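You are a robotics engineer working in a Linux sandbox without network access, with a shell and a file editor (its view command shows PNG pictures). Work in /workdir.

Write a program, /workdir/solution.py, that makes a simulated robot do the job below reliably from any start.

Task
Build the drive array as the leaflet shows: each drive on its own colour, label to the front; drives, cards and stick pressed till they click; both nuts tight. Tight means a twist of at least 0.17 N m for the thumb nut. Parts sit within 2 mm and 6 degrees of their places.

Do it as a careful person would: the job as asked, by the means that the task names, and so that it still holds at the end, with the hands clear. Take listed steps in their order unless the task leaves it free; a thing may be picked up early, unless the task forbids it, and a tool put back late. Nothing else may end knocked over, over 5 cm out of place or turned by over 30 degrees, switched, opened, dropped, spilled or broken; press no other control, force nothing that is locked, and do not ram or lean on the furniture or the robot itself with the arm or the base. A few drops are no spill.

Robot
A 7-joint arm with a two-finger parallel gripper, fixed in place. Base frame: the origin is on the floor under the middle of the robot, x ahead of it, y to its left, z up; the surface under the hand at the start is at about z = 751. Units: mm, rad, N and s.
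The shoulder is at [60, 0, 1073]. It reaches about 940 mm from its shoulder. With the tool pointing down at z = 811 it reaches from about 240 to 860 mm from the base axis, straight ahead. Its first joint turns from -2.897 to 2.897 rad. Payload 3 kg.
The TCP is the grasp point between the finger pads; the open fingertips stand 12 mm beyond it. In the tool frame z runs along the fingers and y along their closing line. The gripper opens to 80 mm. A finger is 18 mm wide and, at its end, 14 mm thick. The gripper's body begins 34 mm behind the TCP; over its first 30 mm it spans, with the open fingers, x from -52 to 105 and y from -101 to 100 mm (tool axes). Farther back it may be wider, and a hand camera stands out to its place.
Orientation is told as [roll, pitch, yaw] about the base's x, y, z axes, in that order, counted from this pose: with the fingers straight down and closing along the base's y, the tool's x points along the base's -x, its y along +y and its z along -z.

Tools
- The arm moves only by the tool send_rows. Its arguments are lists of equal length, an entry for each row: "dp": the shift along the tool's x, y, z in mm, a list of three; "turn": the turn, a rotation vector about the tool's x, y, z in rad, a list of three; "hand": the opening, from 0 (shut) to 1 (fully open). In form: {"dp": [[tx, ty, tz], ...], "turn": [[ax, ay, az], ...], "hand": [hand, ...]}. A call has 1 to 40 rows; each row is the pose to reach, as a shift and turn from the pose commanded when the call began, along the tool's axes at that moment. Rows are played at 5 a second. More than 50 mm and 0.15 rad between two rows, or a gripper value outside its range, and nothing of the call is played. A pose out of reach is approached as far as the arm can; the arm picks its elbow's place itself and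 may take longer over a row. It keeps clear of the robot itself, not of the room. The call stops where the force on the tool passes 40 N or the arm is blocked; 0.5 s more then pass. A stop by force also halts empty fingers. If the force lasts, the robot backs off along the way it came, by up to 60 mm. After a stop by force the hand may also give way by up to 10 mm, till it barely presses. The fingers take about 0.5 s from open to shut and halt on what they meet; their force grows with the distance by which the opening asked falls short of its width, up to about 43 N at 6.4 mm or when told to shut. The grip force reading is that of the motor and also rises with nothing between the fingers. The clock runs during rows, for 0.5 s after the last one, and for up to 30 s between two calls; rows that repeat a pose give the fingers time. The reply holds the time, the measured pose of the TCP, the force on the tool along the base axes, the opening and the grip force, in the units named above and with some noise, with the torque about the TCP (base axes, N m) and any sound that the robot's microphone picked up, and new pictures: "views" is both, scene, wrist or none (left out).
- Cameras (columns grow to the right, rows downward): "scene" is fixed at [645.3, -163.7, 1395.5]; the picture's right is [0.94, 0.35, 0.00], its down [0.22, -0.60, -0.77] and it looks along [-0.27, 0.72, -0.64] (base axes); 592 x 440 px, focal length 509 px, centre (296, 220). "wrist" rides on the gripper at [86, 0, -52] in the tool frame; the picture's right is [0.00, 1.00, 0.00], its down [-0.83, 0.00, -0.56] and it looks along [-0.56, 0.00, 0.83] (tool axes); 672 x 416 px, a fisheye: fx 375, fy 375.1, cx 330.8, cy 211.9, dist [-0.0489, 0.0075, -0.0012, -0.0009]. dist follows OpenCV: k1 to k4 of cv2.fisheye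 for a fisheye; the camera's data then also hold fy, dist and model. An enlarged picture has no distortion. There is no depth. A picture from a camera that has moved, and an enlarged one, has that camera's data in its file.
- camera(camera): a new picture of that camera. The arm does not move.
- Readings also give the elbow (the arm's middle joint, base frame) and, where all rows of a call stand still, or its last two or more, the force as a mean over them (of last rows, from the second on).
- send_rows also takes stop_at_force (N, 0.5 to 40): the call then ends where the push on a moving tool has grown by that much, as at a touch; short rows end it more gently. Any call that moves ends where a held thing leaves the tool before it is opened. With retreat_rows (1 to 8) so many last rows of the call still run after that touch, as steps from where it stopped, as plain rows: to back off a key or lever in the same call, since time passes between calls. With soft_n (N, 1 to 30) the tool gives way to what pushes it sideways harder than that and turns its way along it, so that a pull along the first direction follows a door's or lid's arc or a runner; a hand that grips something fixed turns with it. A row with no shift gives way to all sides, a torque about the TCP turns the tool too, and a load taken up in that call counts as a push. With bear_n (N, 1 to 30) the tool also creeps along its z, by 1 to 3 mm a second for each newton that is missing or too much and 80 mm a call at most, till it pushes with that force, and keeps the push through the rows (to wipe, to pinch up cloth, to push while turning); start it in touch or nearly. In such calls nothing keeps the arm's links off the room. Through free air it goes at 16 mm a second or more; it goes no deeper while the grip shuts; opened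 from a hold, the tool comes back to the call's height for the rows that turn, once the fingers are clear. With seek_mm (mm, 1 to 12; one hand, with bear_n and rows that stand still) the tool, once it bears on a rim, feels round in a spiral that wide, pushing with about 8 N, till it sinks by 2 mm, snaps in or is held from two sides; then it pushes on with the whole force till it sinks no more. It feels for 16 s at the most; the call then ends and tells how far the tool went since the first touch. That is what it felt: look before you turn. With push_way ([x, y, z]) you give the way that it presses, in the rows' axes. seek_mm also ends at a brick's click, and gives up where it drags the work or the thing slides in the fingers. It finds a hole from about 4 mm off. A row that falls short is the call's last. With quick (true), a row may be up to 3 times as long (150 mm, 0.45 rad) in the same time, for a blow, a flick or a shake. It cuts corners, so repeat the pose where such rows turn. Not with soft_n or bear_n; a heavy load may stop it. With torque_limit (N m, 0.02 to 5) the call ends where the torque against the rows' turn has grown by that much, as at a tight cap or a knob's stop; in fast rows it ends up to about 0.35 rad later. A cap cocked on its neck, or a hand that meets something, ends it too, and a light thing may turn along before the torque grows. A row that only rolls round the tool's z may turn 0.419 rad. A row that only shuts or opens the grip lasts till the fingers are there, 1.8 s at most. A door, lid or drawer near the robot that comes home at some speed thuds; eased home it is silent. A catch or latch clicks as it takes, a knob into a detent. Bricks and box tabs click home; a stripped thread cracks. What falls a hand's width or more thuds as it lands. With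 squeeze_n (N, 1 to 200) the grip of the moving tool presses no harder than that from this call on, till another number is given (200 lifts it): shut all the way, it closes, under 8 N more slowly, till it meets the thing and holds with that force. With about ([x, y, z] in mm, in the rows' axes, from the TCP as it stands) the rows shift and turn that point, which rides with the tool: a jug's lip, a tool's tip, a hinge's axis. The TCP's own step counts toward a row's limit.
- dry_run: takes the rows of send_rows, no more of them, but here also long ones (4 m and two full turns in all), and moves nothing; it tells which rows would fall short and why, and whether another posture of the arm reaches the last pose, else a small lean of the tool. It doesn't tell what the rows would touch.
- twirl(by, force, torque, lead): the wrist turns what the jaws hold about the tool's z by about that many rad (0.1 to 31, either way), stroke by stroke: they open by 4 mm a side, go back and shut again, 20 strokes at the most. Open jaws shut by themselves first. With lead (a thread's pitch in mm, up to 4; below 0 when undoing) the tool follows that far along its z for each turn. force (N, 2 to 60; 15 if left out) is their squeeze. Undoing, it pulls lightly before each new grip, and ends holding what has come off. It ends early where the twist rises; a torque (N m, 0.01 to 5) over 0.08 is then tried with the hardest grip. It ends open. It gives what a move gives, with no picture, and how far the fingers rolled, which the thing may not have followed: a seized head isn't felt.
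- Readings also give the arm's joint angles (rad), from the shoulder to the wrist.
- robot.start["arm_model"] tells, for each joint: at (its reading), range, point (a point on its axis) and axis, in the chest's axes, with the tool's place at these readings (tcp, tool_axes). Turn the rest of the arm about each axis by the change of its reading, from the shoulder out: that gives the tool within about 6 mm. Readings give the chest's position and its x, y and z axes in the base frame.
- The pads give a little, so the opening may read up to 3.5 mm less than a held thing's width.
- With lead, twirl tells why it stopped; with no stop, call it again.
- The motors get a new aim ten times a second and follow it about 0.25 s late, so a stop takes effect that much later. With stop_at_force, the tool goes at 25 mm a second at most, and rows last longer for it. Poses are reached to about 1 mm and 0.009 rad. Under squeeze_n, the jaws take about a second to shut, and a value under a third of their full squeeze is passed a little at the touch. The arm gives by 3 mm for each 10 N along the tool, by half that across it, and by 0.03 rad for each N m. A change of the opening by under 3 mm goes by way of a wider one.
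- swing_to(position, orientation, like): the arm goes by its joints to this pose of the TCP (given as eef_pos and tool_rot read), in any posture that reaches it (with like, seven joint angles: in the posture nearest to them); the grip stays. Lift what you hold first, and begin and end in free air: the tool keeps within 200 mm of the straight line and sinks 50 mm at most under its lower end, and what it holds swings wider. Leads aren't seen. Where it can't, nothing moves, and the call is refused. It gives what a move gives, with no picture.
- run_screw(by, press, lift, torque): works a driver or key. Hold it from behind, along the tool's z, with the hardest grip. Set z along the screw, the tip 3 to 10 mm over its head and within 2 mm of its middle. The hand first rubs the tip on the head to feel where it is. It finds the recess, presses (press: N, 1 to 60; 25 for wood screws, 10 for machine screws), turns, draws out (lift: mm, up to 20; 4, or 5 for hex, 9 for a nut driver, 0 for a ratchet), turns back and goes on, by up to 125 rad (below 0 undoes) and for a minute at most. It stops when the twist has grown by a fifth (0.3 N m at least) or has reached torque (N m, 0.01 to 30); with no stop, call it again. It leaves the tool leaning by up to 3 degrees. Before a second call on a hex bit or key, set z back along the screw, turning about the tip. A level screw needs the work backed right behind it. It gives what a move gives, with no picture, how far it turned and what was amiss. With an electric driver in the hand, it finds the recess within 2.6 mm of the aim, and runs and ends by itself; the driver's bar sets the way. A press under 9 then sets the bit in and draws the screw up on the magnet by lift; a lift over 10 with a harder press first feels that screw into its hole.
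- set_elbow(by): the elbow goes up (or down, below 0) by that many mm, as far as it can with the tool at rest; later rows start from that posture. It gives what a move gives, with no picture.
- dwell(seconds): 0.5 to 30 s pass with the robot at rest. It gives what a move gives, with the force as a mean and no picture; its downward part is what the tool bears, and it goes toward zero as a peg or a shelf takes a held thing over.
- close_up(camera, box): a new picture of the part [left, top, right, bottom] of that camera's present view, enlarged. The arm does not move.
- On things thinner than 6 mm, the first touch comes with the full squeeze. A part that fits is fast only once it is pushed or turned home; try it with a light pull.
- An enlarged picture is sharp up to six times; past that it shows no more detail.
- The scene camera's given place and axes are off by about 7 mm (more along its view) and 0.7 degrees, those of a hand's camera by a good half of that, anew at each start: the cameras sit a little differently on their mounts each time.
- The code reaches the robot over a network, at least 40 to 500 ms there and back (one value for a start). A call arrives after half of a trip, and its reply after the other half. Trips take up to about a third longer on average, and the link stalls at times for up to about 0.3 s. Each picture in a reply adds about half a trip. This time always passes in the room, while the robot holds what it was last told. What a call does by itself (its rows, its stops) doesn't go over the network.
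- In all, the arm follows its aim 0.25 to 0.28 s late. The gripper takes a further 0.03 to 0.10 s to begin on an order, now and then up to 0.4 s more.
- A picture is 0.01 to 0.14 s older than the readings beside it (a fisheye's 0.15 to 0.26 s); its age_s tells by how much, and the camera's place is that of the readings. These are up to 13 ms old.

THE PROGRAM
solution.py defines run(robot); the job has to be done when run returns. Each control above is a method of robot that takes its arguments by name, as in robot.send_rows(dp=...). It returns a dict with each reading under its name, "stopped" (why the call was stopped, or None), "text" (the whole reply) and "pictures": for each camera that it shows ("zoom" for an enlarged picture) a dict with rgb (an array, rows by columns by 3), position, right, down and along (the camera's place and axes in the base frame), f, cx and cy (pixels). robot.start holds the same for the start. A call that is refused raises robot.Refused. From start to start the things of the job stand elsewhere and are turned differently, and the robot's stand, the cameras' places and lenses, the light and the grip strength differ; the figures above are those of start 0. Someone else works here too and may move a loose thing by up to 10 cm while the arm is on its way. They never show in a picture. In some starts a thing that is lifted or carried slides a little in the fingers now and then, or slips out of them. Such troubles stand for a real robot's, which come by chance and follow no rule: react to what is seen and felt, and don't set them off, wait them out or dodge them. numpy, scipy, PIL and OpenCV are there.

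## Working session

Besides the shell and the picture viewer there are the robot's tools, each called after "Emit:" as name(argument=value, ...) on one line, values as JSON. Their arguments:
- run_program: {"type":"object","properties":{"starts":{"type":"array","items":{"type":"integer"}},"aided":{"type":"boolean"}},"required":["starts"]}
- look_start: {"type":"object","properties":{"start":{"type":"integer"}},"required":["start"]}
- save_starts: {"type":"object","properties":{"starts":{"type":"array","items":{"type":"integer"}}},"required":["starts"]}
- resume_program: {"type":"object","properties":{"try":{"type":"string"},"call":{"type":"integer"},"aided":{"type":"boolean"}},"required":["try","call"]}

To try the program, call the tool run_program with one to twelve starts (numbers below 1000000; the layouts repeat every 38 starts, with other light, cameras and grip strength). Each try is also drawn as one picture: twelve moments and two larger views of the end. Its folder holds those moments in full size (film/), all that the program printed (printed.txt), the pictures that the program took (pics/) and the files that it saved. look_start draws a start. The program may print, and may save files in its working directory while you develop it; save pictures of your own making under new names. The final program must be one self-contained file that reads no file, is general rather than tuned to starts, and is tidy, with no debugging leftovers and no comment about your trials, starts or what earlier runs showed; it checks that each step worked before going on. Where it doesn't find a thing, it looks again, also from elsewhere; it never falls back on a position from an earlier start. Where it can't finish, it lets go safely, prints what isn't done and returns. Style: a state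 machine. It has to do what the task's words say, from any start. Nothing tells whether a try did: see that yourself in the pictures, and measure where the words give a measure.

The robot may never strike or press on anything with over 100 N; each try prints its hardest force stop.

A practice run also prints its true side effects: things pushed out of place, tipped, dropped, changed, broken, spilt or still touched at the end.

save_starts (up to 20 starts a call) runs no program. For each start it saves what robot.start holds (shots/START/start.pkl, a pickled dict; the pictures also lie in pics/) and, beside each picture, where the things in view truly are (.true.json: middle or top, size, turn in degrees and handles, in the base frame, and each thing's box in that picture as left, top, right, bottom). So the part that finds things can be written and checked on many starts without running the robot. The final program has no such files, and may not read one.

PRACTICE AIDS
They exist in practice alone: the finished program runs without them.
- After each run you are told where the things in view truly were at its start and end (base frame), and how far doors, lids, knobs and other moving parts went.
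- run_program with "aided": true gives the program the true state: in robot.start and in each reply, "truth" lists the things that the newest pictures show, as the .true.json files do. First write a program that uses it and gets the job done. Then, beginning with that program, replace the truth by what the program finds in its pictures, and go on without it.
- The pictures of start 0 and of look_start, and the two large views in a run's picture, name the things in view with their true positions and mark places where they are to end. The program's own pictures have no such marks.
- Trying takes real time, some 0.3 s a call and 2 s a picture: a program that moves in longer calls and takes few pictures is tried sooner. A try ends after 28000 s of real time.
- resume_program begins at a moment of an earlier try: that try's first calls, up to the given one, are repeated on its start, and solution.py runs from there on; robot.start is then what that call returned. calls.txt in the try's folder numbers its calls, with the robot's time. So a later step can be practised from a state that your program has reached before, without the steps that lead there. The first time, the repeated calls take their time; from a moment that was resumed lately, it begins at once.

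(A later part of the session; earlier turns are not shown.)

```bash
cd /workdir && cat src/40_arm.py src/50_room.py
```

```text
# ----------------------------------------------------------------------------- the arm

Posture = namedtuple('Posture', 'joints slack balls')


class Chain:
    """The arm's joints, with the elbow at its top."""
    UPPER, FORE, KNEE, WRIST, HAND = 316.0, 384.0, 82.5, 88.0, 207.0
    RADII = np.array([46, 46, 52, 46, 58, 58, 45, 62, 62])
    BOUNDS = np.array([[-2.8, 2.8], [-1.6, 1.6], [0.78, 3.0], [-1.3, 1.3], [0.12, 3.0], [-3.55, 1.98]])

    def __init__(self, start):
        self.shoulder = np.add(start['chest position'], start['arm_model']['point'][0])

    def solve(self, tools):
        """For tool poses: joints 1, 2 and 4 to 7, how far they are from their bounds, balls on the arm."""
        z, tcp = tools[..., :3, 2], tools[..., :3, 3]
        hub = tcp - self.HAND * z - self.shoulder
        axis = unit(np.cross(UP, hub))
        a, b = np.hypot(self.UPPER, self.KNEE), np.hypot(self.FORE, self.KNEE)
        bend_a, bend_b = np.arctan2(self.KNEE, self.UPPER), np.arctan2(self.KNEE, self.FORE)
        for _ in range(10):
            wrist = hub - self.WRIST * unit(np.cross(z, axis))
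            out, d = unit(wrist * [1, 1, 0]), np.linalg.norm(wrist, axis=-1)
            q2 = (np.arccos(wrist[..., 2] / d) - bend_a
                  - np.arccos(np.clip((a * a + d * d - b * b) / (2 * a * d), -1, 1)))
            q4 = np.pi + bend_a + bend_b - np.arccos(np.clip((a * a + b * b - d * d) / (2 * a * b), -1, 1))
            fore = out * np.sin(q2 + q4)[..., None] + UP * np.cos(q2 + q4)[..., None]
            axis = unit(axis + 2 * unit(np.cross(fore, z)))

        def turn(u, v, about):
            return np.arctan2((np.cross(u, v) * about).sum(-1), (u * v).sum(-1))

        joints = np.stack([np.arctan2(out[..., 1], out[..., 0]), q2, q4, turn(np.cross(UP, out), axis, fore),
                           turn(fore, z, axis), wrapped(turn(axis, tools[..., :3, 1], z) + 0.785) - 0.785], -1)
        slack = np.minimum(joints - self.BOUNDS[:, 0], self.BOUNDS[:, 1] - joints).min(-1)
        wrist = wrist + self.shoulder
        balls = [tcp - k * z for k in (120, 160, 207, 235)]
        balls += [wrist - back * fore + side * axis for back, side in ((0, 0), (0, 75), (100, 85), (200, 30), (280, 0))]
        return Posture(joints, slack, np.stack(balls, -2))

    def tool(self, joints):
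        q1, q2, q4, q5, q6, q7 = joints
        upper = rot(UP * q1) @ rot([0, q2, 0])
        fore = upper @ rot([0, q4, 0])
        hand = fore @ rot(UP * q5) @ rot([0, q6, 0])
        tcp = upper @ [self.KNEE, 0, self.UPPER] + fore @ [-self.KNEE, 0, self.FORE] + hand @ [-self.WRIST, 0, self.HAND]
        return frame(self.shoulder + tcp, hand @ rot(UP * q7))

    def sweep(self, start, goal):
        """Tool poses on the way from one set of joints to another."""
        count = int(np.abs(goal - start).max() / 0.04) + 2
        return [self.tool(q) for q in np.linspace(start, goal, count)]


def between(A, B, share):
    turn = rot(share * rotvec(A[:3, :3].T @ B[:3, :3]))
    return frame(A[:3, 3] + share * (B[:3, 3] - A[:3, 3]), A[:3, :3] @ turn)


def line(A, B, step):
    count = int(np.ceil(max(distance(A, B) / step, angle_between(A, B) / 0.1, 1e-6)))
    return [between(A, B, (k + 1) / count) for k in range(count)]


class Trouble(Exception):
    """A step has not worked; args: why, and the state from which to try again."""


class Arm:
    """Keeps the commanded and the measured pose; a move tells whether it ran to its end."""
    SHUT = 0.3

    def __init__(self, robot):
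        self.robot, self.chain = robot, Chain(robot.start)
        self.bias, self.grip = np.zeros(3), 80.0
        self.holding = self.clicked = False
        self.note(robot.start)
        self.home = self.read

    def note(self, reply, aim=None):
        """Takes in the readings; after a stop the commanded pose is the measured one."""
        self.read = frame(reply['eef_pos'], Rotation.from_euler('xyz', reply['tool_rot']).as_matrix() @ TOOL_DOWN)
        self.opening, self.elbow, self.joints = reply['opening'], np.array(reply['elbow']), reply['joint angles']
        self.force = np.array(reply.get('mean force', reply['contact_force']), float)
        self.clicked |= any(sound in str(reply.get('heard')) for sound in ('snap', 'click'))
        self.stopped = reply['stopped'] or next((k for k in reply if k.startswith('out of reach')), None)
        self.aim = self.read if self.stopped or aim is None else aim
        self.settled = False
        if self.holding and (self.opening < self.SHUT or 'left the tool' in str(self.stopped)):
            self.holding = False
            raise Trouble('it has left the fingers', 'lost')
        return not self.stopped

    @property
    def pose(self):
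        """The tool's pose as the hand camera's data have it."""
        return shifted(self.read, self.bias)

    def rows(self, poses, **options):
        """Plays one row for each pose."""
        for first in range(0, len(poses), 40):
            aims = poses[first:first + 40]
            steps = [inverse(self.aim) @ T for T in aims]
            reply = self.robot.send_rows(dp=[T[:3, 3].tolist() for T in steps],
                                         turn=[rotvec(T[:3, :3]).tolist() for T in steps],
                                         hand=[self.grip / 80] * len(steps), **options)
            if not self.note(reply, aims[-1]):
                return False
        return True

    def rest(self, rows=2, **options):
        self.settled = self.rows([self.aim] * rows, **options)
        return self.settled

    def swing(self, goal):
        """Goes by the joints, and so keeps the elbow at its top."""
        like = np.insert(self.chain.solve(goal).joints, 2, 0.0)
        angles = Rotation.from_matrix(goal[:3, :3] @ TOOL_DOWN).as_euler('xyz')
        try:
            reply = self.robot.swing_to(position=goal[:3, 3].tolist(), orientation=angles.tolist(), like=like.tolist())
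        except self.robot.Refused:
            joints = self.chain.solve(self.aim).joints, self.chain.solve(goal).joints
            return self.rows(self.chain.sweep(*joints)[1:-1] + [goal])
        return self.note(reply, goal)

    def feel(self, goal, force, step=5):
        """Moves slowly to the goal, till the push has grown by force."""
        start = self.aim
        if self.rows(line(start, goal, step), stop_at_force=force):
            return True
        if 'on the row' in self.stopped:
            way = unit((goal - start)[:3, 3])
            self.aim = shifted(start, way * (way @ (self.read - start)[:3, 3]))
        return False

    def trimmed(self, target, point):
        """The aim that brings the tool to the target, most exactly at a point in its own axes.

        The arm takes its aim in steps of 1 mm and half a degree, so the trims are such steps too.
        """
        pose, notch = self.pose, np.radians(0.5)
        turn = rot(np.round(rotvec(target[:3, :3] @ pose[:3, :3].T) / notch * 0.85) * notch)
        miss = apply(target, point) - pose[:3, 3] - turn @ pose[:3, :3] @ point
        return frame(self.aim[:3, 3] + np.round(miss * [0.85, 0.85, 1]), turn @ self.aim[:3, :3])

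    def lower(self, target, point, heights, force=5):
        """Comes down to these heights over the target and trims on the way, since joints at rest stick."""
        return all(self.feel(self.trimmed(raised(target, h), point), force) for h in heights)

    def seek(self, force, width):
        """Feels round on a rim till what the hand holds or bears on sinks."""
        self.rows([self.aim] * 3, bear_n=force, seek_mm=width, push_way=(self.aim[:3, :3].T @ -UP).tolist())
        self.aim = self.read

        self.grip, self.holding = float(np.clip(opening, 0, 80)), False
        return self.rest(3)

    def weigh(self):
        self.rest(8)
        return -self.force[2]

    def twirl(self, by, torque):
        """Screws on what is between the fingers; tells why it stopped, if it did."""
        self.note(self.robot.twirl(by=by, force=25, torque=torque, lead=np.sign(by) * NUT_PITCH))
        self.grip = min(self.opening, 80.0)
        return self.stopped or ''


class Eyes:
    """The two cameras; mounts: how each of them truly sits (see Picture.correct)."""

    def __init__(self, arm):
        self.arm, self.robot = arm, arm.robot
        self.first = self.robot.start['pictures']
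        self.mounts = {'wrist': np.zeros(6), 'scene': np.zeros(6)}
        self.casts = {'wrist': np.zeros(3, np.float32), 'scene': np.zeros(3, np.float32)}

    def wrap(self, camera, data, tool):
        fingers = finger_solids(self.arm.opening)
        if camera == 'wrist':
            carrier, screens = tool, [(fingers + [Solid(44, 204, -100, -34)], tool)]
        else:
            shoulder, elbow, balls = self.arm.chain.shoulder, self.arm.elbow, self.arm.chain.solve(tool).balls
            links = [(a, b, 60) for a, b in ((shoulder - UP * 330, shoulder), (shoulder, elbow), (elbow, balls[-1]))]
            spots = [(p, r) for a, b, r in links for p in np.linspace(a, b, 4)] + list(zip(balls, Chain.RADII))
            cubes = [Solid(1.7 * r, 1.7 * r, z - r, z + r, x, y) for (x, y, z), r in spots]
            carrier, screens = np.eye(4), [(fingers + BODY, tool), (cubes, np.eye(4))]
        picture = Picture(data, carrier, self.mounts[camera], screens)
        picture.cast = self.casts[camera]
        return picture

    def lens(self, camera, tool):
        """The camera as it would stand with the tool there; its picture is of no use."""
        data = dict(self.first[camera])
        if camera == 'wrist':
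            data.update(zip(('right', 'down', 'along'), CAMERA_AXES @ tool[:3, :3].T), position=apply(tool, CAMERA_PLACE))
        return self.wrap(camera, data, tool)

    def picture(self, camera, points=None):
        """A new picture, enlarged round the points if some are given."""
        arm = self.arm
        if not arm.settled:
            arm.rest()
        if points is None:
            data = self.robot.camera(camera=camera)['pictures'][camera]
        else:
            lens = self.lens(camera, arm.pose)
            pixels = np.clip(lens.project(points), 0, lens.size)
            shape = np.ones(2) if camera == 'wrist' else lens.size / lens.size[0]
            half = shape * np.clip((np.ptp(pixels, axis=0) / shape).max() / 2, 50, 200)
            middle = np.clip((pixels.min(0) + pixels.max(0)) / 2, half, lens.size - half)
            box = [int(v) for v in np.r_[middle - half, middle + half]]
            data = self.robot.close_up(camera=camera, box=box)['pictures']['zoom']
        tool = arm.pose
        if camera == 'wrist':
            tool = shifted(arm.read, data['position'] - apply(arm.read, CAMERA_PLACE))
            arm.bias += 0.3 * (tool - arm.pose)[:3, 3]
        return self.wrap(camera, data, tool)

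# ----------------------------------------------------------------------------- room for the hand

def skin(solids, step):
    """Points on the outer faces of some blocks."""
    faces = []
    for solid in solids:
        grid = np.array(list(itertools.product(*[spaced(-h, h, step) for h in solid.half])))
        faces.append(grid[(np.abs(grid) > solid.half - 1e-6).any(1)] + solid.middle)
    points = np.vstack(faces)
    probes = points[:, None] + 0.5 * np.vstack([np.eye(3), -np.eye(3)])
    return points[(np.min([solid.gap(probes) for solid in solids], axis=0) > 0.1).any(1)]


BODY = [Solid(39, 202, -46, -34), Solid(48, 204, -64, -46), Solid(56, 206, -80, -64), Solid(64, 208, -126, -80),
        Solid(25, 32, -81, -45, -40), Solid(31, 27, -79, -45, 91), Solid(50, 14, -98, -68, 56),
        Solid(70, 68, -152, -113, 0, -58)]
BODY_SKIN, FINGER_SKIN = skin(BODY, 6), skin(finger_solids(0, [1]), 3)
BODY_CORNERS = np.vstack([s.vertices() for s in BODY])


def hand_corners(opening=80.0):
    return np.vstack([BODY_CORNERS, Solid(18.6, opening + 28, -6, 12).vertices()])


HAND_CORNERS = hand_corners()


def placed(tools, points):
    return points @ np.swapaxes(tools[..., :3, :3], -1, -2) + tools[..., None, :3, 3]


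class Relief:
    """For each height, how far a spot on the table is from the nearest thing that stands higher."""
    CELL, SIZE = 0.5, MAT + 200

    def __init__(self, mat, obstacles):
        self.back = inverse(mat @ flat(*-self.SIZE / 2))
        shapes = [apply(self.back @ pose, solid.vertices()) for model, pose in obstacles for solid in model.solids]
        tops = np.array([2 * np.ceil(shape[:, 2].max() / 2 - 0.1) for shape in shapes])
        self.tops = np.unique(tops)
        free = np.ones(np.int32(self.SIZE[::-1] / self.CELL), np.uint8)
        self.layers = np.full((len(self.tops) + 1, *free.shape), 255, np.uint8)
        for level in reversed(range(len(self.tops))):
            for k in np.flatnonzero(tops == self.tops[level]):
                cv2.fillConvexPoly(free, cv2.convexHull(np.int32(shapes[k][:, :2] / self.CELL * 8)), 0, shift=3)
            self.layers[level] = cv2.convertScaleAbs(cv2.distanceTransform(free, cv2.DIST_L2, 5), alpha=4 * self.CELL)

    def gaps(self, tools, points):
        """For each tool pose, the gaps beside points that are given in its axes."""
        p = placed(np.float32(self.back @ tools), np.float32(points))
        column, row = (np.clip(np.int32(p[..., k] / self.CELL + 0.5), 0, self.layers.shape[2 - k] - 1) for k in (0, 1))
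        return self.layers[np.searchsorted(self.tops, p[..., 2] - 1.5), row, column] / np.float32(4) * (p[..., 2] > 0.3)

    def finger_gap(self, tools, openings):
        sides = [tools @ frame(R=np.diag([1, side, 1])) for side in (1, -1)]
        for side in sides:
            side[..., :3, 3] += side[..., :3, 1] * np.reshape(openings, (-1, 1)) / 2
        return np.min([self.gaps(side, FINGER_SKIN).min(-1) for side in sides], axis=0)

    def body_gap(self, tools, balls):
        gap = self.gaps(tools, BODY_SKIN).min(-1)
        for sink, girth in ((1.0, 0.6), (0.8, 0.85), (0.5, 1.0)):
            beside = self.gaps(np.eye(4), balls - sink * Chain.RADII[:, None] * UP) - girth * Chain.RADII
            gap = np.minimum(gap, np.where(beside < 0, 0, 60).min(-1))
        return gap


class Room:
    """The mat (x to the wall at its left end, y to the robot), and the ways above it."""
    ABOVE_ALL = POST_TOP + 27

    def __init__(self, chain, mat):
        self.chain, self.mat = chain, mat
        self.leaflet = mat @ flat(20, -MAT[1] / 2 - 25)

    @property
    def table(self):
        return self.mat[2, 3]

    def wall_gap(self, points):
        """Distance from the wall beside the mat and from the leaflet that leans behind it."""
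        p = apply(inverse(self.leaflet), points)
        beyond = np.maximum(p @ LEAFLET_UP - LEAFLET[1], p[..., 0] - LEAFLET[0] / 2) - 8
        leaflet = np.maximum(p @ np.cross(LEAFLET_UP, (1, 0, 0)) - 3, beyond)
        return np.minimum(MAT[0] / 2 + 22 - apply(inverse(self.mat), points)[..., 0], leaflet)

    def off_wall(self, model, pose):
        """The shift that takes a thing clear of the wall."""
        return -self.mat[:3, 0] * max(0.0, 4 - self.wall_gap(apply(pose, model.corners)).min())

    def margin(self, tools, outline=HAND_CORNERS):
        """The arm's posture for tool poses, and its distance from wall and leaflet."""
        posture = self.chain.solve(tools)
        gap = np.minimum((self.wall_gap(posture.balls) - self.chain.RADII).min(-1),
                         self.wall_gap(placed(tools, outline)).min(-1))
        return posture, gap

    def too_low(self, tools, outline):
        return self.table + self.ABOVE_ALL - placed(tools, outline)[..., 2].min(-1)

    def aloft(self, tool, outline=HAND_CORNERS):
        """The pose raised till the hand and its load are above everything on the table."""
        return raised(tool, max(0.0, self.too_low(tool, outline)))

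    def legs(self, start, goal, outline, depth=3):
        """Stops on the way between two poses aloft, so that no swing sinks; and all poses passed."""
        passed = self.chain.sweep(*(self.chain.solve(T).joints for T in (start, goal)))
        dips = self.too_low(np.array(passed), outline)
        if dips.max() < 8 or depth == 0:
            return [goal], passed
        stop = raised(passed[dips.argmax()], dips.max() + 10)
        first, second = self.legs(start, stop, outline, depth - 1), self.legs(stop, goal, outline, depth - 1)
        return first[0] + second[0], first[1] + second[1]

    def route(self, start, goal, outline):
        """Stops between two poses aloft, by a detour where the wall asks for it."""
        middle = self.chain.solve(frame(self.mat[:3, 3] + UP * 330, TOOL_DOWN)).joints
        ways = [[start, goal]]
        for share in (0.4, 1.0):
            a, b = (self.aloft(self.chain.tool(np.r_[(q + share * (middle - q))[:5], q[5]]), outline)
                    for q in self.chain.solve(np.array([start, goal])).joints)
            ways += [[start, a, goal], [start, b, goal], [start, a, b, goal]]
        best, best_gap = None, -np.inf
        for way in ways:
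            stops, passed = (sum(lists, []) for lists in zip(*[self.legs(a, b, outline) for a, b in zip(way, way[1:])]))
            gaps = self.margin(np.array(passed), outline)[1]
            gap = min(gaps.min() - min(gaps[0], gaps[-1], 30) + 1, 0)
            if gap > best_gap:
                best, best_gap = stops, gap
            if gap == 0:
                break
        return best

    def viewpoints(self, target, distances, spare=30):
        """Free tool poses above everything from which the hand camera looks at the target."""
        out = unit((target - self.chain.shoulder) * [1, 1, 0])
        turns = [rot(np.cross(out, UP) * lean) @ rot(UP * yaw) @ rot([0, pitch, 0]) @ TOOL_DOWN
                 for lean in (0, 0.3) for pitch in (0, 0.3, 0.6) for yaw in np.arange(24) * np.pi / 12]
        tools = np.array([[frame(target - R @ (CAMERA_PLACE + d * CAMERA_AXES[2]), R) for d in distances] for R in turns])
        posture, gap = self.margin(tools)
        free = (posture.slack > 0.05) & (gap > spare) & (self.too_low(tools, HAND_CORNERS) < 0)
        nearest = free & (free.cumsum(1) == 1)
        return tools[nearest], posture.joints[nearest]
```

```bash
cd /workdir && cat src/55_parts.py
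```

```text
# ----------------------------------------------------------------------------- parts and grips

# A way to grip: across the part's x (axis 0) or y (axis 1), whose faces are `width` apart, `length`
# long and reach from `low` up to `top`; they lie `middle` off the part's origin.
Jaws = namedtuple('Jaws', 'axis width length low top cost middle', defaults=(0.0, 0.0))

# turns: how many turns about z leave it the same (0: any); lifted: how high its holder keeps it;
# entry: how far it slides into its seat; early: how far above the seat it may be let go;
# click: whether it is pressed home; weight: in N.
Kind = namedtuple('Kind', 'turns lifted entry early click weight jaws')
KINDS = {
    'battery': Kind(2, 0, 8, 4, False, 0.5, [Jaws(0, 17.8, 28, 2, 41.5), Jaws(1, 33.5, 12, 2, 41.5, 0.1)]),
    'memory': Kind(2, 6, 5, 0, True, 0.1, [Jaws(0, 4, 64, 8, 29), Jaws(1, 68, 1.4, 8, 30, 0.5)]),
    'card': Kind(1, 6, 8, 4, True, 0.5, [Jaws(0, 1.6, 91.7, 10, 64)]),
    'filter': Kind(2, 6, 10, 6, False, 0.2, [Jaws(0, 6, 59.7, 10, 60), Jaws(1, 59.7, 6, 10, 60, 0.1)]),
    'stick': Kind(2, 6, 11, 4, True, 0.1, [Jaws(1, 8, 13, 14, 47), Jaws(0, 18, 3, 14, 47, 0.2)]),
    'fan': Kind(2, 0, 10, 6, False, 0.8, [Jaws(1, 59.7, 24.8, 2, 60), Jaws(0, 24.8, 59.7, 2, 60, 0.2)]),
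    'comb': Kind(1, 0, 134, 28, False, 1.05, [Jaws(0, 20, 96, 2, 60, middle=2.3)]),
    'sleeve': Kind(0, 0, 74, 16, False, 0.3, [Jaws(0, 15, 1, 2, 57)]),
    'drive': Kind(1, 6, 54, 10, True, 1.1, [Jaws(0, 69.8, 9.2, 60, 110), Jaws(1, 9.6, 69.8, 60, 110, 0.2)]),
    'plate': Kind(2, 0, 17, 0, False, 1.4, [Jaws(0, 14, 58, 4, 19.5)]),
    'nut': Kind(0, 0, 13, 0, False, 0.4, [Jaws(0, 24, 1, 10, 20)]),
}
ON_POSTS = ('comb', 'sleeve', 'plate', 'nut')

PAD, TIP = np.array([0.0, 0.0, 3.0]), np.array([0.0, 0.0, 12.0])
PAD_POINTS = np.array([(x, 0, z) for x in range(-8, 9, 2) for z in range(-5, 12, 2)])
LEANS = np.radians([0, 7, -7, 14, -14, 21, -21, 28, -28, 36, -36, 45, -45, 55, -55, 65, -65])

# hold: the tool's pose in the part's frame
Grip = namedtuple('Grip', 'hold width cost')


def hand_skin(opening):
    """Points on the fingers and on the near side of the gripper's body."""
    finger = FINGER_SKIN[::3] + [0, opening / 2, 0]
    return np.vstack([BODY_SKIN[BODY_SKIN[:, 2] > -70], finger, finger * [1, -1, 1]])


@functools.lru_cache(None)
def grips_of(kind):
    """All firm grips on a kind of part; the cost grows with lean, leverage and a small or shallow hold."""
    model, grips = MODELS[kind], []
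    for jaws in KINDS[kind].jaws:
        across = np.eye(3)[jaws.axis]
        along = np.cross(UP, across)
        reach = jaws.length / 2 - 4
        offsets = spaced(0, reach, 11) if reach > 2 else [0, 3, 6.5] if kind in ('drive', 'sleeve') else [0]
        depths = [d for d in (24, 16, 8, 4.5, 1) if jaws.top - d > jaws.low]
        sides = (1, -1) if KINDS[kind].turns == 1 else (1,)
        hand = hand_skin(jaws.width + 6)
        for side, offset, lean, depth in itertools.product(sides, np.unique([offsets, np.negative(offsets)]),
                                                           LEANS, depths):
            y, z = side * across, rot(across * lean) @ -UP
            R = np.c_[np.cross(y, z), y, z]
            hold = frame(across * jaws.middle + along * offset + UP * (jaws.top - depth) - R @ PAD, R)
            pad = apply(hold, PAD_POINTS)
            on = (np.abs(pad @ along) < jaws.length / 2 + 0.6) & (pad[:, 2] > jaws.low) & (pad[:, 2] < jaws.top)
            share = on.mean() * 18 / min(max(jaws.length, 2), 18)
            pads = pad + [[y * jaws.width / 2], [-y * jaws.width / 2]]
            if (share > 0.3 and min(s.gap(apply(hold, hand)).min() for s in model.solids) > 1
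                    and min(s.gap(pads).min() for s in model.solids) > -0.7):
                leverage = abs(offset) / (12 if reach <= 2 else 40)
                slight = 2 * max(0.9 - share, 0) ** 2 + ((22 - depth) ** 2 - (22 - depths[0]) ** 2) / 250
                grips.append(Grip(hold, jaws.width, jaws.cost + 0.8 * abs(lean) + lean ** 2 + leverage + slight))
    return grips


@functools.lru_cache(None)
def presses_of(kind):
    """All ways to set the shut fingers' tips on the top of a kind of part."""
    model, presses = MODELS[kind], []
    top = max(model.solids, key=lambda solid: solid.middle[2] + solid.half[2])
    long = np.eye(3)[top.half[:2].argmax()]
    for yaw, lean, shift, offset in itertools.product(np.arange(24) * np.pi / 12, np.radians([0, 10, -10, 20, -20]),
                                                      (0, 5, -5), (0, 0.3, -0.3, 0.6, -0.6)):
        R = rot(UP * yaw) @ rot([0, lean, 0]) @ TOOL_DOWN
        touch = TIP + [9 * np.sign(-R[2, 0]) if lean else shift, 0, 0]
        hold = frame(top.middle + (UP + offset * long) * top.half - R @ touch, R)
        seam = abs(R[:, 0] @ long) if top.half.min() < 3 else 0
        if not (lean and shift) and seam < 0.9 and min(s.gap(apply(hold, hand_skin(0))).min() for s in model.solids) > -0.5:
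            presses.append(Grip(hold, 0.0, 2 * abs(lean) + abs(shift) / 25 + 1.5 * abs(offset) + seam / 3))
    return presses


class Thing:
    """A part, with its step in the leaflet and the seats (in the chassis' frame) that it may take."""

    def __init__(self, step, name, kind, colours, seats):
        self.step, self.name, self.kind, self.colours, self.seats = step, name, kind, colours, seats
        self.model = MODELS[kind]
        self.turns, self.lifted, self.entry, self.early, self.click, self.weight, _ = KINDS[kind]
        self.pose = self.seat = self.holder = None
        self.stands = kind not in ('card', 'memory')
        self.done, self.parked, self.facing = False, 0, 0.0

    @property
    def twins(self):
        """The turns about its z after which it is the same."""
        count = self.turns or 24
        return np.array([flat(yaw=2 * np.pi * k / count) for k in range(count)])

    def holder_at(self, pose):
        """(model, pose) of the plate and the slot that it stands in."""
        x, y = 2 * self.model.solids[0].half[:2]
        solids = [Solid(x + 50, y + 40, -self.lifted, 0), Solid(x + 6, y + 6, 0, 10)]
        return Model(solids), flat(*pose[:3, 3], yaw_of(pose))


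def leaflet_parts():
    """The parts in the leaflet's order."""
    def posts(z):
        return [flat(-POST_X, 0, z), flat(POST_X, 0, z, np.pi)]

    def drives(step, *colours):
        return [Thing(step, f'{c} drive', 'drive', [None, c], [flat(0, BAYS[c], 20)]) for c in colours]

    def pair(step, name, kind, colour, z):
        return [Thing(step, f'{n} {name}', kind, [colour], posts(BOARD + z)) for n in ('first', 'second')]

    return [Thing(2, 'purple battery', 'battery', ['purple'], [flat(-107.3, -37.6, BOARD)]),
            Thing(2, 'memory card', 'memory', ['teal'], [flat(-108, 24, BOARD)]),
            Thing(3, 'red controller card', 'card', ['crimson'], [flat(-72, 0, BOARD)]),
            Thing(4, 'dust filter', 'filter', ['white'], [flat(110.4, 14.5, BOARD)]),
            Thing(4, 'orange stick', 'stick', ['orange'], [flat(95, -48, BOARD)]),
            Thing(5, 'fan', 'fan', ['black'], [flat(79.5, 14.5, BOARD)]),
            *pair(6, 'comb', 'comb', 'white', 0), *pair(7, 'sleeve', 'sleeve', 'steel', 60),
            *drives(8, 'green', 'blue'), *drives(9, 'yellow', 'red'),
            Thing(10, 'top plate', 'plate', ['steel', 'black'], [flat(0, 0, BOARD + 117)]),
            *pair(11, 'thumb nut', 'nut', 'brass', 121)]


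# start, end: the part's poses when the fingers have shut and when they open; openings: of the
# fingers there; seated: whether the end is at its seat
Plan = namedtuple('Plan', 'cost grip start end openings seated')

# For each grip: the least cost of taking or leaving the part, and the pose and the opening for it.
Choice = namedtuple('Choice', 'cost pose opening')


class Planner:
    """Chooses a grip that the hand has room for where a part is and where it goes."""
    TAKE, LEAVE, TURN = {14: 0, 9: 0.15, 5.5: 0.5}, {8: 0, 5.5: 0.15, 3.5: 0.5}, {60: 0, 45: 0, 30: 0}

    def __init__(self, room, obstacles, part, grips=None):
        self.room, self.obstacles, self.part = room, obstacles, part
        self.relief = Relief(room.mat, obstacles)
        self.grips = grips or grips_of(part.kind)
        self.holds = np.array([grip.hold for grip in self.grips])
        self.widths = np.array([grip.width for grip in self.grips])
        self.costs = np.array([grip.cost for grip in self.grips])

    def reach_costs(self, tools, rise):
        """The cost of tool poses, and of the ways straight up from them, to the arm and at the walls."""
        lifted = np.stack([tools] * 3)
        lifted[..., 2, 3] += np.array([0, rise / 2, rise])[:, None]
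        posture, gap = self.room.margin(lifted, hand_corners(self.widths.max() + 10))
        q = posture.joints
        cost = (3 * np.maximum(1.1 - q[..., 2], 0) + np.maximum(np.abs(q[..., 3]) - 0.6, 0)
                + 2 * np.maximum(0.45 - q[..., 4], 0) + 3 * np.maximum(0.1 - posture.slack, 0)
                + np.maximum(1 - gap / 25, 0) + np.maximum(1 - gap / 5, 0))
        return np.where((posture.slack > 0) & (gap > 0), cost, np.inf).max(0), posture.balls[0]

    def choose(self, poses, spares, usable=True, surcharge=0.0, best=None):
        """The Choice among poses of the part, for the grips that are usable; spares: {mm of opening: cost}."""
        count = len(self.grips)
        best = best or Choice(np.full(count, np.inf), np.stack([np.eye(4)] * count), np.zeros(count))
        for pose in poses:
            k = np.flatnonzero(usable & (best.cost > surcharge + 0.05) & ((pose @ self.holds)[:, 2, 2] < -0.2))
            cost, balls = self.reach_costs(pose @ self.holds[k], self.room.table + self.room.ABOVE_ALL - pose[2, 3])
            k, cost, balls = (v[cost + surcharge < best.cost[k]] for v in (k, cost + surcharge, balls))
            tools = pose @ self.holds[k]
            gap = self.relief.body_gap(tools, balls)
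            k, tools, cost = (v[gap > 2.5] for v in (k, tools, cost + np.maximum(1 - gap / 10, 0)))
            for spare, extra in spares.items():
                opening = np.minimum(self.widths[k] + spare, 80)
                gap = self.relief.finger_gap(tools, opening)
                total = np.where(gap > 0.9, cost + extra + 1.5 * np.maximum(1 - gap / 4, 0), np.inf)
                better = total < best.cost[k]
                best.cost[k[better]], best.pose[k[better]], best.opening[k[better]] = total[better], pose, opening[better]
        return best

    def take(self, pose):
        """The Choice for taking the part; a comb may be turned on the spot by the fingers as they shut."""
        part = self.part
        best = self.choose(pose @ part.twins, self.TAKE)
        if part.kind == 'comb' and (best.cost + self.costs).min() > 2.5:
            beside = Planner(self.room, self.obstacles + [(part.model, pose)], part)
            for way, pivot in itertools.product((1, -1), (0, 22, -22)):
                near = np.abs(self.holds[:, 1] @ np.r_[PAD, 1] - pivot) < 12
                for angle in np.radians(np.arange(10, 61 - abs(pivot) / 2.2, 10)):
                    turned = pose @ flat(0, pivot, 0, way * angle) @ flat(0, -pivot)
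                    if self.relief.gaps(shifted(turned, UP + self.room.off_wall(part.model, turned)), part.model.points).min() < 3:
                        break
                    beside.choose([turned], self.TURN, near, 2 + angle + abs(pivot) / 30, best)
        return best

    def leave(self, seats):
        """The Choice for leaving the part at one of the seats, or in its guide a little above it."""
        part, best = self.part, None
        for early in np.unique(np.minimum(np.arange(0, 30, 4), part.early)):
            surcharge = 0.3 * bool(early) + early / 18
            best = self.choose([raised(seat, early) for seat in seats], self.LEAVE, True, surcharge, best)
        return best

    def join(self, take, leave, seated):
        total = self.costs + take.cost + leave.cost
        k = total.argmin()
        return Plan(total[k], self.grips[k], take.pose[k], leave.pose[k], (take.opening[k], leave.opening[k]), seated)

    def cheapest(self, choice, count=40):
        total = self.costs + choice.cost
        return total <= min(np.sort(total)[:count][-1], 99)

    def free_spots(self):
        """Poses on the mat, in easy reach, with the most room round them."""
        points = apply(self.room.mat, lattice(range(-320, 241, 20), range(-120, 141, 20), 0))
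        around = np.vstack([circle(d, 1) for d in (1, 60, 120, 170)])
        room = np.minimum(self.relief.gaps(np.eye(4), points[:, None] + around), 30)
        awkward = np.abs(np.linalg.norm((points - self.room.chain.shoulder)[:, :2], axis=1) - 500)
        score = room.mean(1) - np.maximum(awkward - 60, 0) / 15 - 100 * (room[:, :32].min(1) < 28)
        spots = []
        while len(spots) < 3 and score.max() > -50:
            spots.append(flat(*points[score.argmax()]))
            score[np.linalg.norm(points - spots[-1][:3, 3], axis=1) < 90] = -100
        return spots

    def stands(self):
        """The ways to stand the part on a free spot, each with its twins."""
        part = self.part
        yaws = np.arange(0, 2 * np.pi / part.turns, np.pi / 6) if part.turns else [0]
        return [spot @ flat(yaw=yaw) @ part.twins for spot in self.free_spots() for yaw in yaws if part.stands]

    def plan(self, pose, seats):
        """The cheapest Plan: to a seat, or to a free spot from where another grip takes it there."""
        part = self.part
        take, leave = self.take(pose), self.leave(seats)
        best = self.join(take, leave, True)
        if part.turns == 1 and angle_between(best.start, pose) > 0.1:
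            best = best._replace(cost=np.inf)
        detour = 1.5 + 2 * bool(part.holder) + 2 * part.parked
        if best.cost > (self.costs + take.cost).min() + (self.costs + leave.cost).min() + self.costs.min() + detour:
            first, second = self.cheapest(take), self.cheapest(leave)
            for poses in self.stands():
                there = self.join(take, self.choose(poses, self.TAKE, first), False)
                if there.cost < best.cost:
                    cost = there.cost + self.join(self.choose(poses, self.TAKE, second), leave, True).cost + detour
                    if cost < best.cost:
                        best = there._replace(cost=cost)
        return best

    def onward(self, seats):
        """The Plan for the part as it is held: to one of the seats if that can be, else to a free spot."""
        held = Choice(np.zeros(1), np.eye(4)[None], np.full(1, 80.0))
        plans = [self.join(held, self.leave(seats), True)] if len(seats) else []
        if not plans or np.isinf(plans[0].cost):
            plans += [self.join(held, self.choose(poses, self.TAKE), False) for poses in self.stands()]
        return min(plans, key=lambda plan: plan.cost, default=None)
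```

```bash
cd /workdir && cat src/60_sight.py
```

```text
# ----------------------------------------------------------------------------- what is where

def levelled(pose, z):
    return flat(*pose[:2, 3], z, yaw_of(pose))


def padded(model, pose, margin):
    corners = apply(pose, model.corners)
    return corners + margin * unit(corners - corners.mean(0))


def gap_between(model, A, B):
    """How far the corners of a model move, at most, from one pose to the other."""
    return np.linalg.norm(apply(A, model.corners) - apply(B, model.corners), axis=1).max()


# The face that tells how a part is turned: its normal, and points on it.
FACES = {
    'card': (np.array([1.0, 0, 0]), np.array([(0.9, y, z) for y in range(-12, 13, 3) for z in range(27, 43, 3)])),
    'drive': (np.array([0, -1.0, 0]),
              np.array([(x, -4.7, z) for x in (-24, -21, -18, -5, 0, 5, 18, 21, 24) for z in range(80, 93, 3)])),
}


def face_vote(kind, shades, seen):
    """From 1 if the points show a card's plain red side or a drive's label, to -1 for heat sink or hub."""
    if kind == 'card':
        return np.clip((np.median(shades[seen, 0]) - 0.42) / 0.3, -1, 1)
    hub = np.abs(FACES[kind][1][:, 0]) < 10
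    if min(seen[hub].mean(), seen[~hub].mean()) < 0.4:
        return 0.0
    return np.clip((0.38 - np.median(shades[seen & hub, 2]) + np.median(shades[seen & ~hub, 2])) / 0.3, -1, 1)


class Scene:
    """Where the mat, the chassis and the parts are, and the looks that tell it."""

    def __init__(self, arm):
        self.arm, self.eyes, self.parts = arm, Eyes(arm), leaflet_parts()
        self.room = self.chassis = None
        self.pictures, self.surveys = [], 0

    def others(self, part=None):
        """(model, pose) of the chassis and of all parts in sight but this one."""
        return [(MODELS['chassis'], self.chassis)] + [(p.model, p.pose) for p in self.parts
                                                      if p is not part and p.pose is not None]

    def obstacles(self, part=None):
        return self.others(part) + [p.holder for p in self.parts if p.holder]

    def free_seats(self, part):
        taken = [p.seat for p in self.parts if p.done and p.kind == part.kind]
        return [self.chassis @ seat @ twin for seat in part.seats
                if all(distance(seat, T) > 5 for T in taken) for twin in part.twins]

    def planner(self, part, grips=None):
        return Planner(self.room, self.obstacles(part), part, grips)

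    def free_height(self, part, tool, opening, least):
        """How far above that pose the hand has room all round, and at least that far."""
        relief = Relief(self.room.mat, self.obstacles(part))
        heights = least + np.arange(0, 160, 5.0)
        tools = np.array([raised(tool, h) for h in heights])
        gaps = np.minimum(relief.finger_gap(tools, opening), relief.gaps(tools, BODY_SKIN).min(-1))
        return heights[np.argmax(np.r_[gaps[:-1] > 6, True])]

    def cost_of_order(self, first, second):
        """What the two parts of a step cost the planner if they are set in in this order."""
        seats = self.free_seats(first)
        plan = self.planner(first).plan(first.pose, seats)
        seat = min(seats, key=lambda T: gap_between(first.model, T, plan.end))
        obstacles = [(model, seat if pose is first.pose else pose) for model, pose in self.obstacles(second)]
        seats = [T for T in self.free_seats(second) if distance(T, seat) > 5]
        return min(plan.cost, 99) + min(Planner(self.room, obstacles, second).plan(second.pose, seats).cost, 50)

    # ------------------------------------------------------------------------- getting about

    def rise(self, outline=HAND_CORNERS):
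        """Straight up, till the hand and its load are above everything."""
        top = self.room.aloft(self.arm.aim, outline)
        if distance(self.arm.aim, top) > 4 and not self.arm.feel(top, 8, 15):
            raise Trouble(f'the hand was stopped as it rose ({self.arm.stopped})', 'recover')

    def travel(self, goal, outline=HAND_CORNERS):
        """Straight up, across above everything, and straight down; a drifted elbow is righted high up."""
        arm, room = self.arm, self.room
        self.rise(outline)
        if abs(arm.joints[2]) > 0.4 and arm.feel(raised(arm.aim, 80), 8, 15):
            arm.swing(arm.aim)
        over = room.aloft(goal, outline)
        if not (all(arm.swing(stop) for stop in room.route(arm.aim, over, outline))
                and (distance(over, goal) < 0.5 or arm.feel(goal, 5, 15))):
            raise Trouble(f'the arm was stopped on its way ({arm.stopped})', 'recover')

    def look_from(self, target, distances, cost):
        """Goes to the viewpoint for which cost(tools, joints, lines of sight) is least."""
        tools, joints = self.room.viewpoints(target, distances)
        if not len(tools):
            tools, joints = self.room.viewpoints(target, range(200, 600, 40), 10)
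        if not len(tools):
            raise Trouble('the hand camera cannot be brought over it', 'search')
        now = self.arm.chain.solve(self.arm.aim).joints
        effort = 0.08 * np.abs(joints - now).max(1) + 0.15 * np.abs(joints[:, 3]) + (tools[:, 2, 3] - TABLE) / 1000
        self.travel(tools[np.argmin(cost(tools, joints, tools[:, :3, :3] @ CAMERA_AXES[2]) + effort)])

    def wide_picture(self):
        picture = self.eyes.picture('wrist')
        balance(picture, apply(self.room.mat, lattice(range(-380, 381, 20), range(-170, 171, 20), 0)))
        self.eyes.casts['wrist'] = picture.cast
        return picture

    def close_picture(self, part, pose, margin=8, camera='wrist'):
        return self.eyes.picture(camera, padded(part.model, pose, margin))

    def side_look(self, part, merit, next_tool):
        """A close picture of a part, from where merit(camera) is high and the next tool pose is near."""
        following = self.arm.chain.solve(next_tool).joints
        self.look_from(apply(part.pose, UP * 0.7 * part.model.height), (190, 230, 270, 310), lambda tools, joints, _: (
            0.15 * np.abs(joints - following).max(1) - [merit(self.eyes.lens('wrist', T)) for T in tools]))
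        return self.close_picture(part, part.pose, 15)

    def look_at(self, part, next_tool):
        """A close picture whose edges fix the part's place on the table well in every direction."""
        model, others, floor = part.model, self.others(part), self.floor(part.pose)

        def merit(lens):
            edges = Edges(lens, model, part.pose, 0, others, floor)
            J = slopes(edges, part.pose, free_basis(model)[:2], model.middle)
            return 0.7 * np.log(np.linalg.eigvalsh(J.T * edges.weight @ J)[0] + 0.3)

        return self.side_look(part, merit, next_tool)

    # ------------------------------------------------------------------------- chassis, mat and cameras

    def orient(self, pictures):
        """Finds the chassis and the mat roughly, in a picture of each camera."""
        views = [Overview([p], flat(450, 0, TABLE), (900, 1500), 5) for p in pictures.values()]
        score, self.chassis = max((view.find(chassis_template())[0] for view in views), key=lambda found: found[0])
        for camera, picture in pictures.items():
            balance(picture, apply(self.chassis, ring(rounded(310, 190, 0), 10)[0]))
            self.eyes.casts[camera] = picture.cast
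        view = Overview(list(pictures.values()), flat(*self.chassis[:3, 3]), (1300, 1300), 10)
        mat = view.find(mat_template())[0][1]
        self.room = Room(self.arm.chain, mat @ flat(yaw=np.pi * (mat[:2, 1] @ mat[:2, 3] > 0)))
        return score > 0.11

    def seek_chassis(self, picture, pose, size):
        """Fits the chassis in a picture, within a patch of that size round the pose."""
        model = MODELS['chassis']
        if size:
            pose = Overview([picture], pose, (size, size), 3).find(chassis_template())[0][1]
        return fit([picture], model, pose, free_basis(model), [14, 14, 8, 10], [4, 4, 4, 4, 2, 2], UP * 20)

    def calibrate_hand_camera(self):
        """Looks at the chassis from all round, to learn its place and how the camera sits."""
        pictures, fits = [], []
        for k, roll in enumerate(np.linspace(1.6, -3.1, 8)):
            self.look_from(apply(self.chassis, UP * 20), (230, 270, 310, 350), lambda tools, joints, sights: (
                np.abs(joints[:, 5] - roll) + 2 * np.abs(np.arccos(-tools[:, 2, 2]) - 0.6 * (k % 2))))
            pictures.append(self.eyes.picture('wrist', apply(self.chassis, rounded(260, 140, 20))))
            fits.append(self.seek_chassis(pictures[-1], self.chassis, 0 if k else 420))
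            if fits[-1].quality < 0.4:
                return False
            self.chassis = levelled(fits[-1].pose, TABLE)
        for _ in range(3):
            self.eyes.mounts['wrist'], self.chassis, misfit = calibrate(
                pictures, MODELS['chassis'], levelled(self.chassis, self.chassis[2, 3]), fits,
                [4, 4, 4, 10, 10, 10, 20, 20, 20, 20, 0.15, 0.15])
            if misfit < 0.22:
                break
            fits = [self.seek_chassis(picture, self.chassis, 0) for picture in pictures]
        return misfit < 0.35

    def calibrate_scene_camera(self):
        """Learns how the scene camera sits: roughly from the chassis, then from all that has been found."""
        doubt, model = [6, 6, 6, 10, 10, 10] + [0.02] * 6, MODELS['chassis']
        self.eyes.mounts['scene'] = np.zeros(6)
        pictures = [self.eyes.picture('scene', padded(model, self.chassis, 10))]
        found = self.seek_chassis(pictures[0], self.chassis, 360)
        if found.quality < 0.4:
            return False
        mount = calibrate(pictures, model, self.chassis, [found], doubt)[0]
        self.eyes.mounts['scene'] = mount
        fits = [fit(pictures, model, self.chassis, free_basis(model), [], [1] * 6)]
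        for kinds in (('drive',), ('card', 'filter', 'stick', 'memory')):
            members = [(p.model, p.pose) for p in self.parts if p.kind in kinds and p.pose is not None]
            if members:
                group = Group(members)
                pictures.append(self.eyes.picture('scene', padded(group, np.eye(4), 10)))
                fits.append(fit(pictures[-1:], group, np.eye(4), free_basis(group)[:2], [7, 7], [3, 3],
                                floor=self.room.table + 18))
        for edges in fits[0].edges:
            edges.points = apply(self.chassis, edges.points)
        self.eyes.mounts['scene'] = calibrate(pictures, Group(self.others()), np.eye(4), fits, doubt)[0]
        return True

    def refit_chassis(self, pictures, about, load=(), reach=3):
        """Corrects the chassis' place, most exactly about a point on it; tells whether it was seen."""
        model = MODELS['chassis']
        found = fit(pictures, model, self.chassis, free_basis(model)[:3], [reach, reach, reach / 1.5], [1, 1, 0.5],
                    about, self.others()[1:] + list(load))
        if found.quality > 0.6:
            self.move_chassis(found.pose)
        return found.quality > 0.6

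    def check_chassis(self, about, load=()):
        """Refits the chassis from where the hand is, with whichever camera shows it."""
        corners = apply(self.chassis, rounded(250, 132, 20))
        return any(self.refit_chassis([self.eyes.picture(camera, corners)], about, load) for camera in ('wrist', 'scene'))

    def move_chassis(self, pose):
        self.chassis = pose
        for part in self.parts:
            if part.done:
                part.pose = pose @ part.seat

    def measure_mat(self):
        room, model = self.room, MODELS['mat']
        rough = Overview(self.pictures, room.mat, (940, 520), 4).find(mat_template())[0][1]
        rough = levelled(rough @ flat(yaw=np.pi * (rough[:3, 0] @ room.mat[:3, 0] < 0)), self.chassis[2, 3])
        self.room = Room(room.chain, fit(self.pictures, model, rough, free_basis(model)[:3], [5, 5, 3], [3, 3, 3]).pose)

    def measure_leaflet(self):
        model = MODELS['leaflet']
        found = fit(self.pictures + [self.eyes.picture('scene')], model, self.room.mat @ flat(-60, -260),
                    free_basis(model)[:3], [60, 30, 30], [30, 20, 20], np.zeros(3))
        if found.quality > 0.35:
            self.room.leaflet = found.pose

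    def find_chassis(self, pictures):
        """Finds the chassis anew, wherever it has been moved to; tells whether it was seen."""
        if self.refit_chassis(pictures, np.zeros(3), reach=8):
            return True
        before = self.chassis
        self.move_chassis(Overview(pictures, before, (520, 520), 3).find(chassis_template())[0][1])
        if self.refit_chassis(pictures, np.zeros(3), reach=6):
            return True
        self.move_chassis(before)
        return False

    # ------------------------------------------------------------------------- the parts

    def sweep(self):
        """Takes wide pictures all over the mat, each time from other places."""
        mat, side = self.room.mat, (-1) ** self.surveys
        self.pictures = []
        for x, y in ((-300, 0), (-160, 90), (-100, -90), (50, 90), (150, -90), (290, 90), (330, -90)):
            self.look_from(apply(mat, (x + 25 * (self.surveys % 3), side * y, 0)), (320, 360), lambda tools, _, sights: (
                np.arccos(np.clip(-sights[:, 2], -1, 1)) + 0.5 * np.abs(tools[:, :3, 1] @ mat[:3, 1])))
            self.pictures.append(self.wide_picture())
        self.surveys += 1

    def take_stock(self):
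        """Brings the places of all loose parts up to date with the wide pictures."""
        for part in self.parts:
            if not part.done and part.pose is not None and self.fit_loose(part, self.pictures, part.pose, 2).quality < 0.45:
                part.pose = None
        self.detect([p for p in self.parts if p.pose is None], self.pictures, self.room.mat, MAT + 120)

    def floor(self, pose):
        """How much of a part's foot is out of sight: little on the table, more in a holder."""
        return 11 if pose[2, 3] > self.room.table + 3 else 1

    def fit_loose(self, part, pictures, pose, reach):
        """Fits a part that stands on the table or in its holder, or else leans in some way."""
        basis, others, floor = free_basis(part.model), self.others(part), self.floor(pose)
        lean = 1.5 if floor > 1 else 0.4
        limits = [reach, reach, min(reach, 3)] if part.turns else [reach, reach]
        found = fit(pictures, part.model, pose, basis, limits, [2, 2, 2, 0.3, lean, lean], others=others, floor=floor)
        if 0.25 < found.quality < 0.7:
            tipped = fit(pictures, part.model, found.pose, basis[[4, 5, 3, 0, 1, 2]], [5, 5, 2], [2, 2, 1, 1, 1, 1],
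                         UP * part.model.height, others, floor)
            if tipped.quality > found.quality + 0.15:
                return tipped
        return found

    def detect(self, parts, pictures, place, size):
        """Looks for the parts in a patch of the table, the most distinct ones first."""
        view = Overview(pictures, place, size, 1.6)
        points = apply(place, view.grid)
        x, y, _ = np.moveaxis(apply(inverse(self.room.mat), points), -1, 0)
        on_table = (np.abs(x) < MAT[0] / 2 + 25) & (np.abs(y) < MAT[1] / 2 + 30)
        for part in sorted(parts, key=lambda p: p.colours[0] in ('white', 'black', 'steel')):
            allowed = on_table.copy()
            for model, pose in self.others(part):
                for solid in model.solids[:2]:
                    level = points + UP * (apply(pose, solid.middle)[2] - place[2, 3])
                    allowed &= solid.gap(apply(inverse(pose), level)) > 5
            period = 2 * np.pi if part.kind == 'comb' else np.pi if part.turns else 1e-3
            best, height = 0.085, part.lifted * (not part.parked)
            for score, pose in view.find(part_template(part.model, part.colours, flat(z=height), period), 4, allowed=allowed):
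                found = self.fit_loose(part, pictures, raised(pose, height), 3)
                if found.quality > 0.45 and score * found.quality > best:
                    best, part.pose = score * found.quality, found.pose
            if part.pose is not None:
                part.facing = 0.0
                self.settle_facing(part, pictures)
                if height:
                    part.holder = part.holder_at(part.pose)

    def settle_facing(self, part, pictures):
        """Adds up what tells how a card or drive is turned, and turns its pose round if need be."""
        if part.kind not in FACES:
            return
        (normal, points), others = FACES[part.kind], self.others(part)
        for (sign, pose), picture in itertools.product(((1, part.pose), (-1, part.pose @ flat(yaw=np.pi))), pictures):
            world = apply(pose, points)
            seen = picture.shows(world, others)
            slant = unit(picture.eye - world.mean(0)) @ pose[:3, :3] @ normal
            if slant > 0.2 and seen.mean() > 0.4:
                shades = shade(sample(picture.rgb, picture.project(world))) - picture.cast
                part.facing += sign * min(slant / 0.35, 1) * face_vote(part.kind, shades, seen)
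        if part.facing < 0:
            part.pose, part.facing = part.pose @ flat(yaw=np.pi), -part.facing

    def look_at_face(self, part, slant):
        (normal, points), others = FACES[part.kind], self.others(part)
        probes = np.vstack([apply(part.pose @ flat(yaw=yaw), points[::4]) for yaw in (0, np.pi)])

        def merit(lens):
            return 2 * lens.shows(probes, others).mean() - 3 * abs(abs(lens.axes[2] @ part.pose[:3, :3] @ normal) - slant)

        self.settle_facing(part, [self.side_look(part, merit, self.arm.aim)])

    def showing_pose(self, part, held, tool, outline):
        """The tool pose, raised and turned so that the scene camera sees the held part from its side."""
        pivot, best, best_score = apply(tool @ held, part.model.middle), self.room.aloft(tool, outline), -np.inf
        for angle in np.radians(range(-90, 91, 15)):
            turned = self.room.aloft(flat(*pivot, angle) @ flat(*-pivot) @ tool, outline)
            posture, gap = self.room.margin(turned, outline)
            if posture.slack > 0 and gap > (20 if angle else 0):
                lens, pose = self.eyes.lens('scene', turned), turned @ held
                points = apply(pose, part.model.seen_edges(apply(inverse(pose), lens.eye))[0])
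                slant = abs(unit(lens.eye - turned[:3, 3]) @ turned[:3, 1])
                score = lens.shows(points).mean() * (0.25 + min(slant, 0.5)) - 0.06 * abs(angle) - 0.04 * bool(angle)
                if score > best_score:
                    best, best_score = turned, score
        return best

    def fit_held(self, part, held):
        """Fits of the part in the fingers, where it was taken and where it may have slid to; and the tool's pose."""
        model, pose = part.model, self.arm.pose @ held
        corners = np.vstack([padded(model, raised(pose, -slide), 8) for slide in (0, 20)])
        pictures = [self.eyes.picture(camera, corners) for camera in ('wrist', 'scene')]
        tool, pad = pictures[0].carrier, apply(inverse(held), PAD)
        across, none = held[1, :3], np.zeros(3)
        down = unit(np.cross(across, np.cross(across, pose[2, :3])))
        along, turn = np.cross(across, down), 1 / np.linalg.norm(model.corners - pad, axis=1).max()
        basis = np.array([np.r_[down, none], np.r_[along, none], np.r_[none, across * turn],
                          np.r_[across, none], np.r_[none, along * turn], np.r_[none, down * turn]])
        starts = [(slide, 0, pivot / turn) for slide in range(0, 29, 7) for pivot in (0, 0.14, -0.14)]
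        starts += [(0, shift, 0) for shift in (8, -8, 16, -16)]
        return [fit(pictures, model, twisted(tool @ held, basis[:3], np.array(start), pad), basis,
                    [4, 4, 4] if any(start) else [1.5, 1.5, 1.5], [1, 1, 1, 0.4, 0.3, 0.3], pad, self.others(part))
                for start in starts], tool

    def fit_seated(self, part, seat, heights):
        """Fits of a part over its seat, one near each of the heights."""
        corners = np.vstack([padded(part.model, raised(seat, h), 8) for h in heights])
        pictures = [self.eyes.picture(camera, corners) for camera in ('wrist', 'scene')]
        basis = free_basis(part.model)[[3, 0, 1, 2, 4, 5]]
        return [fit(pictures, part.model, raised(seat, h), basis, [1.5], [1, 0.5, 0.5, 0.5, 0.7, 0.7],
                    others=self.others(part), floor=min(part.entry, 12) * (part.kind != 'nut')) for h in heights]
```

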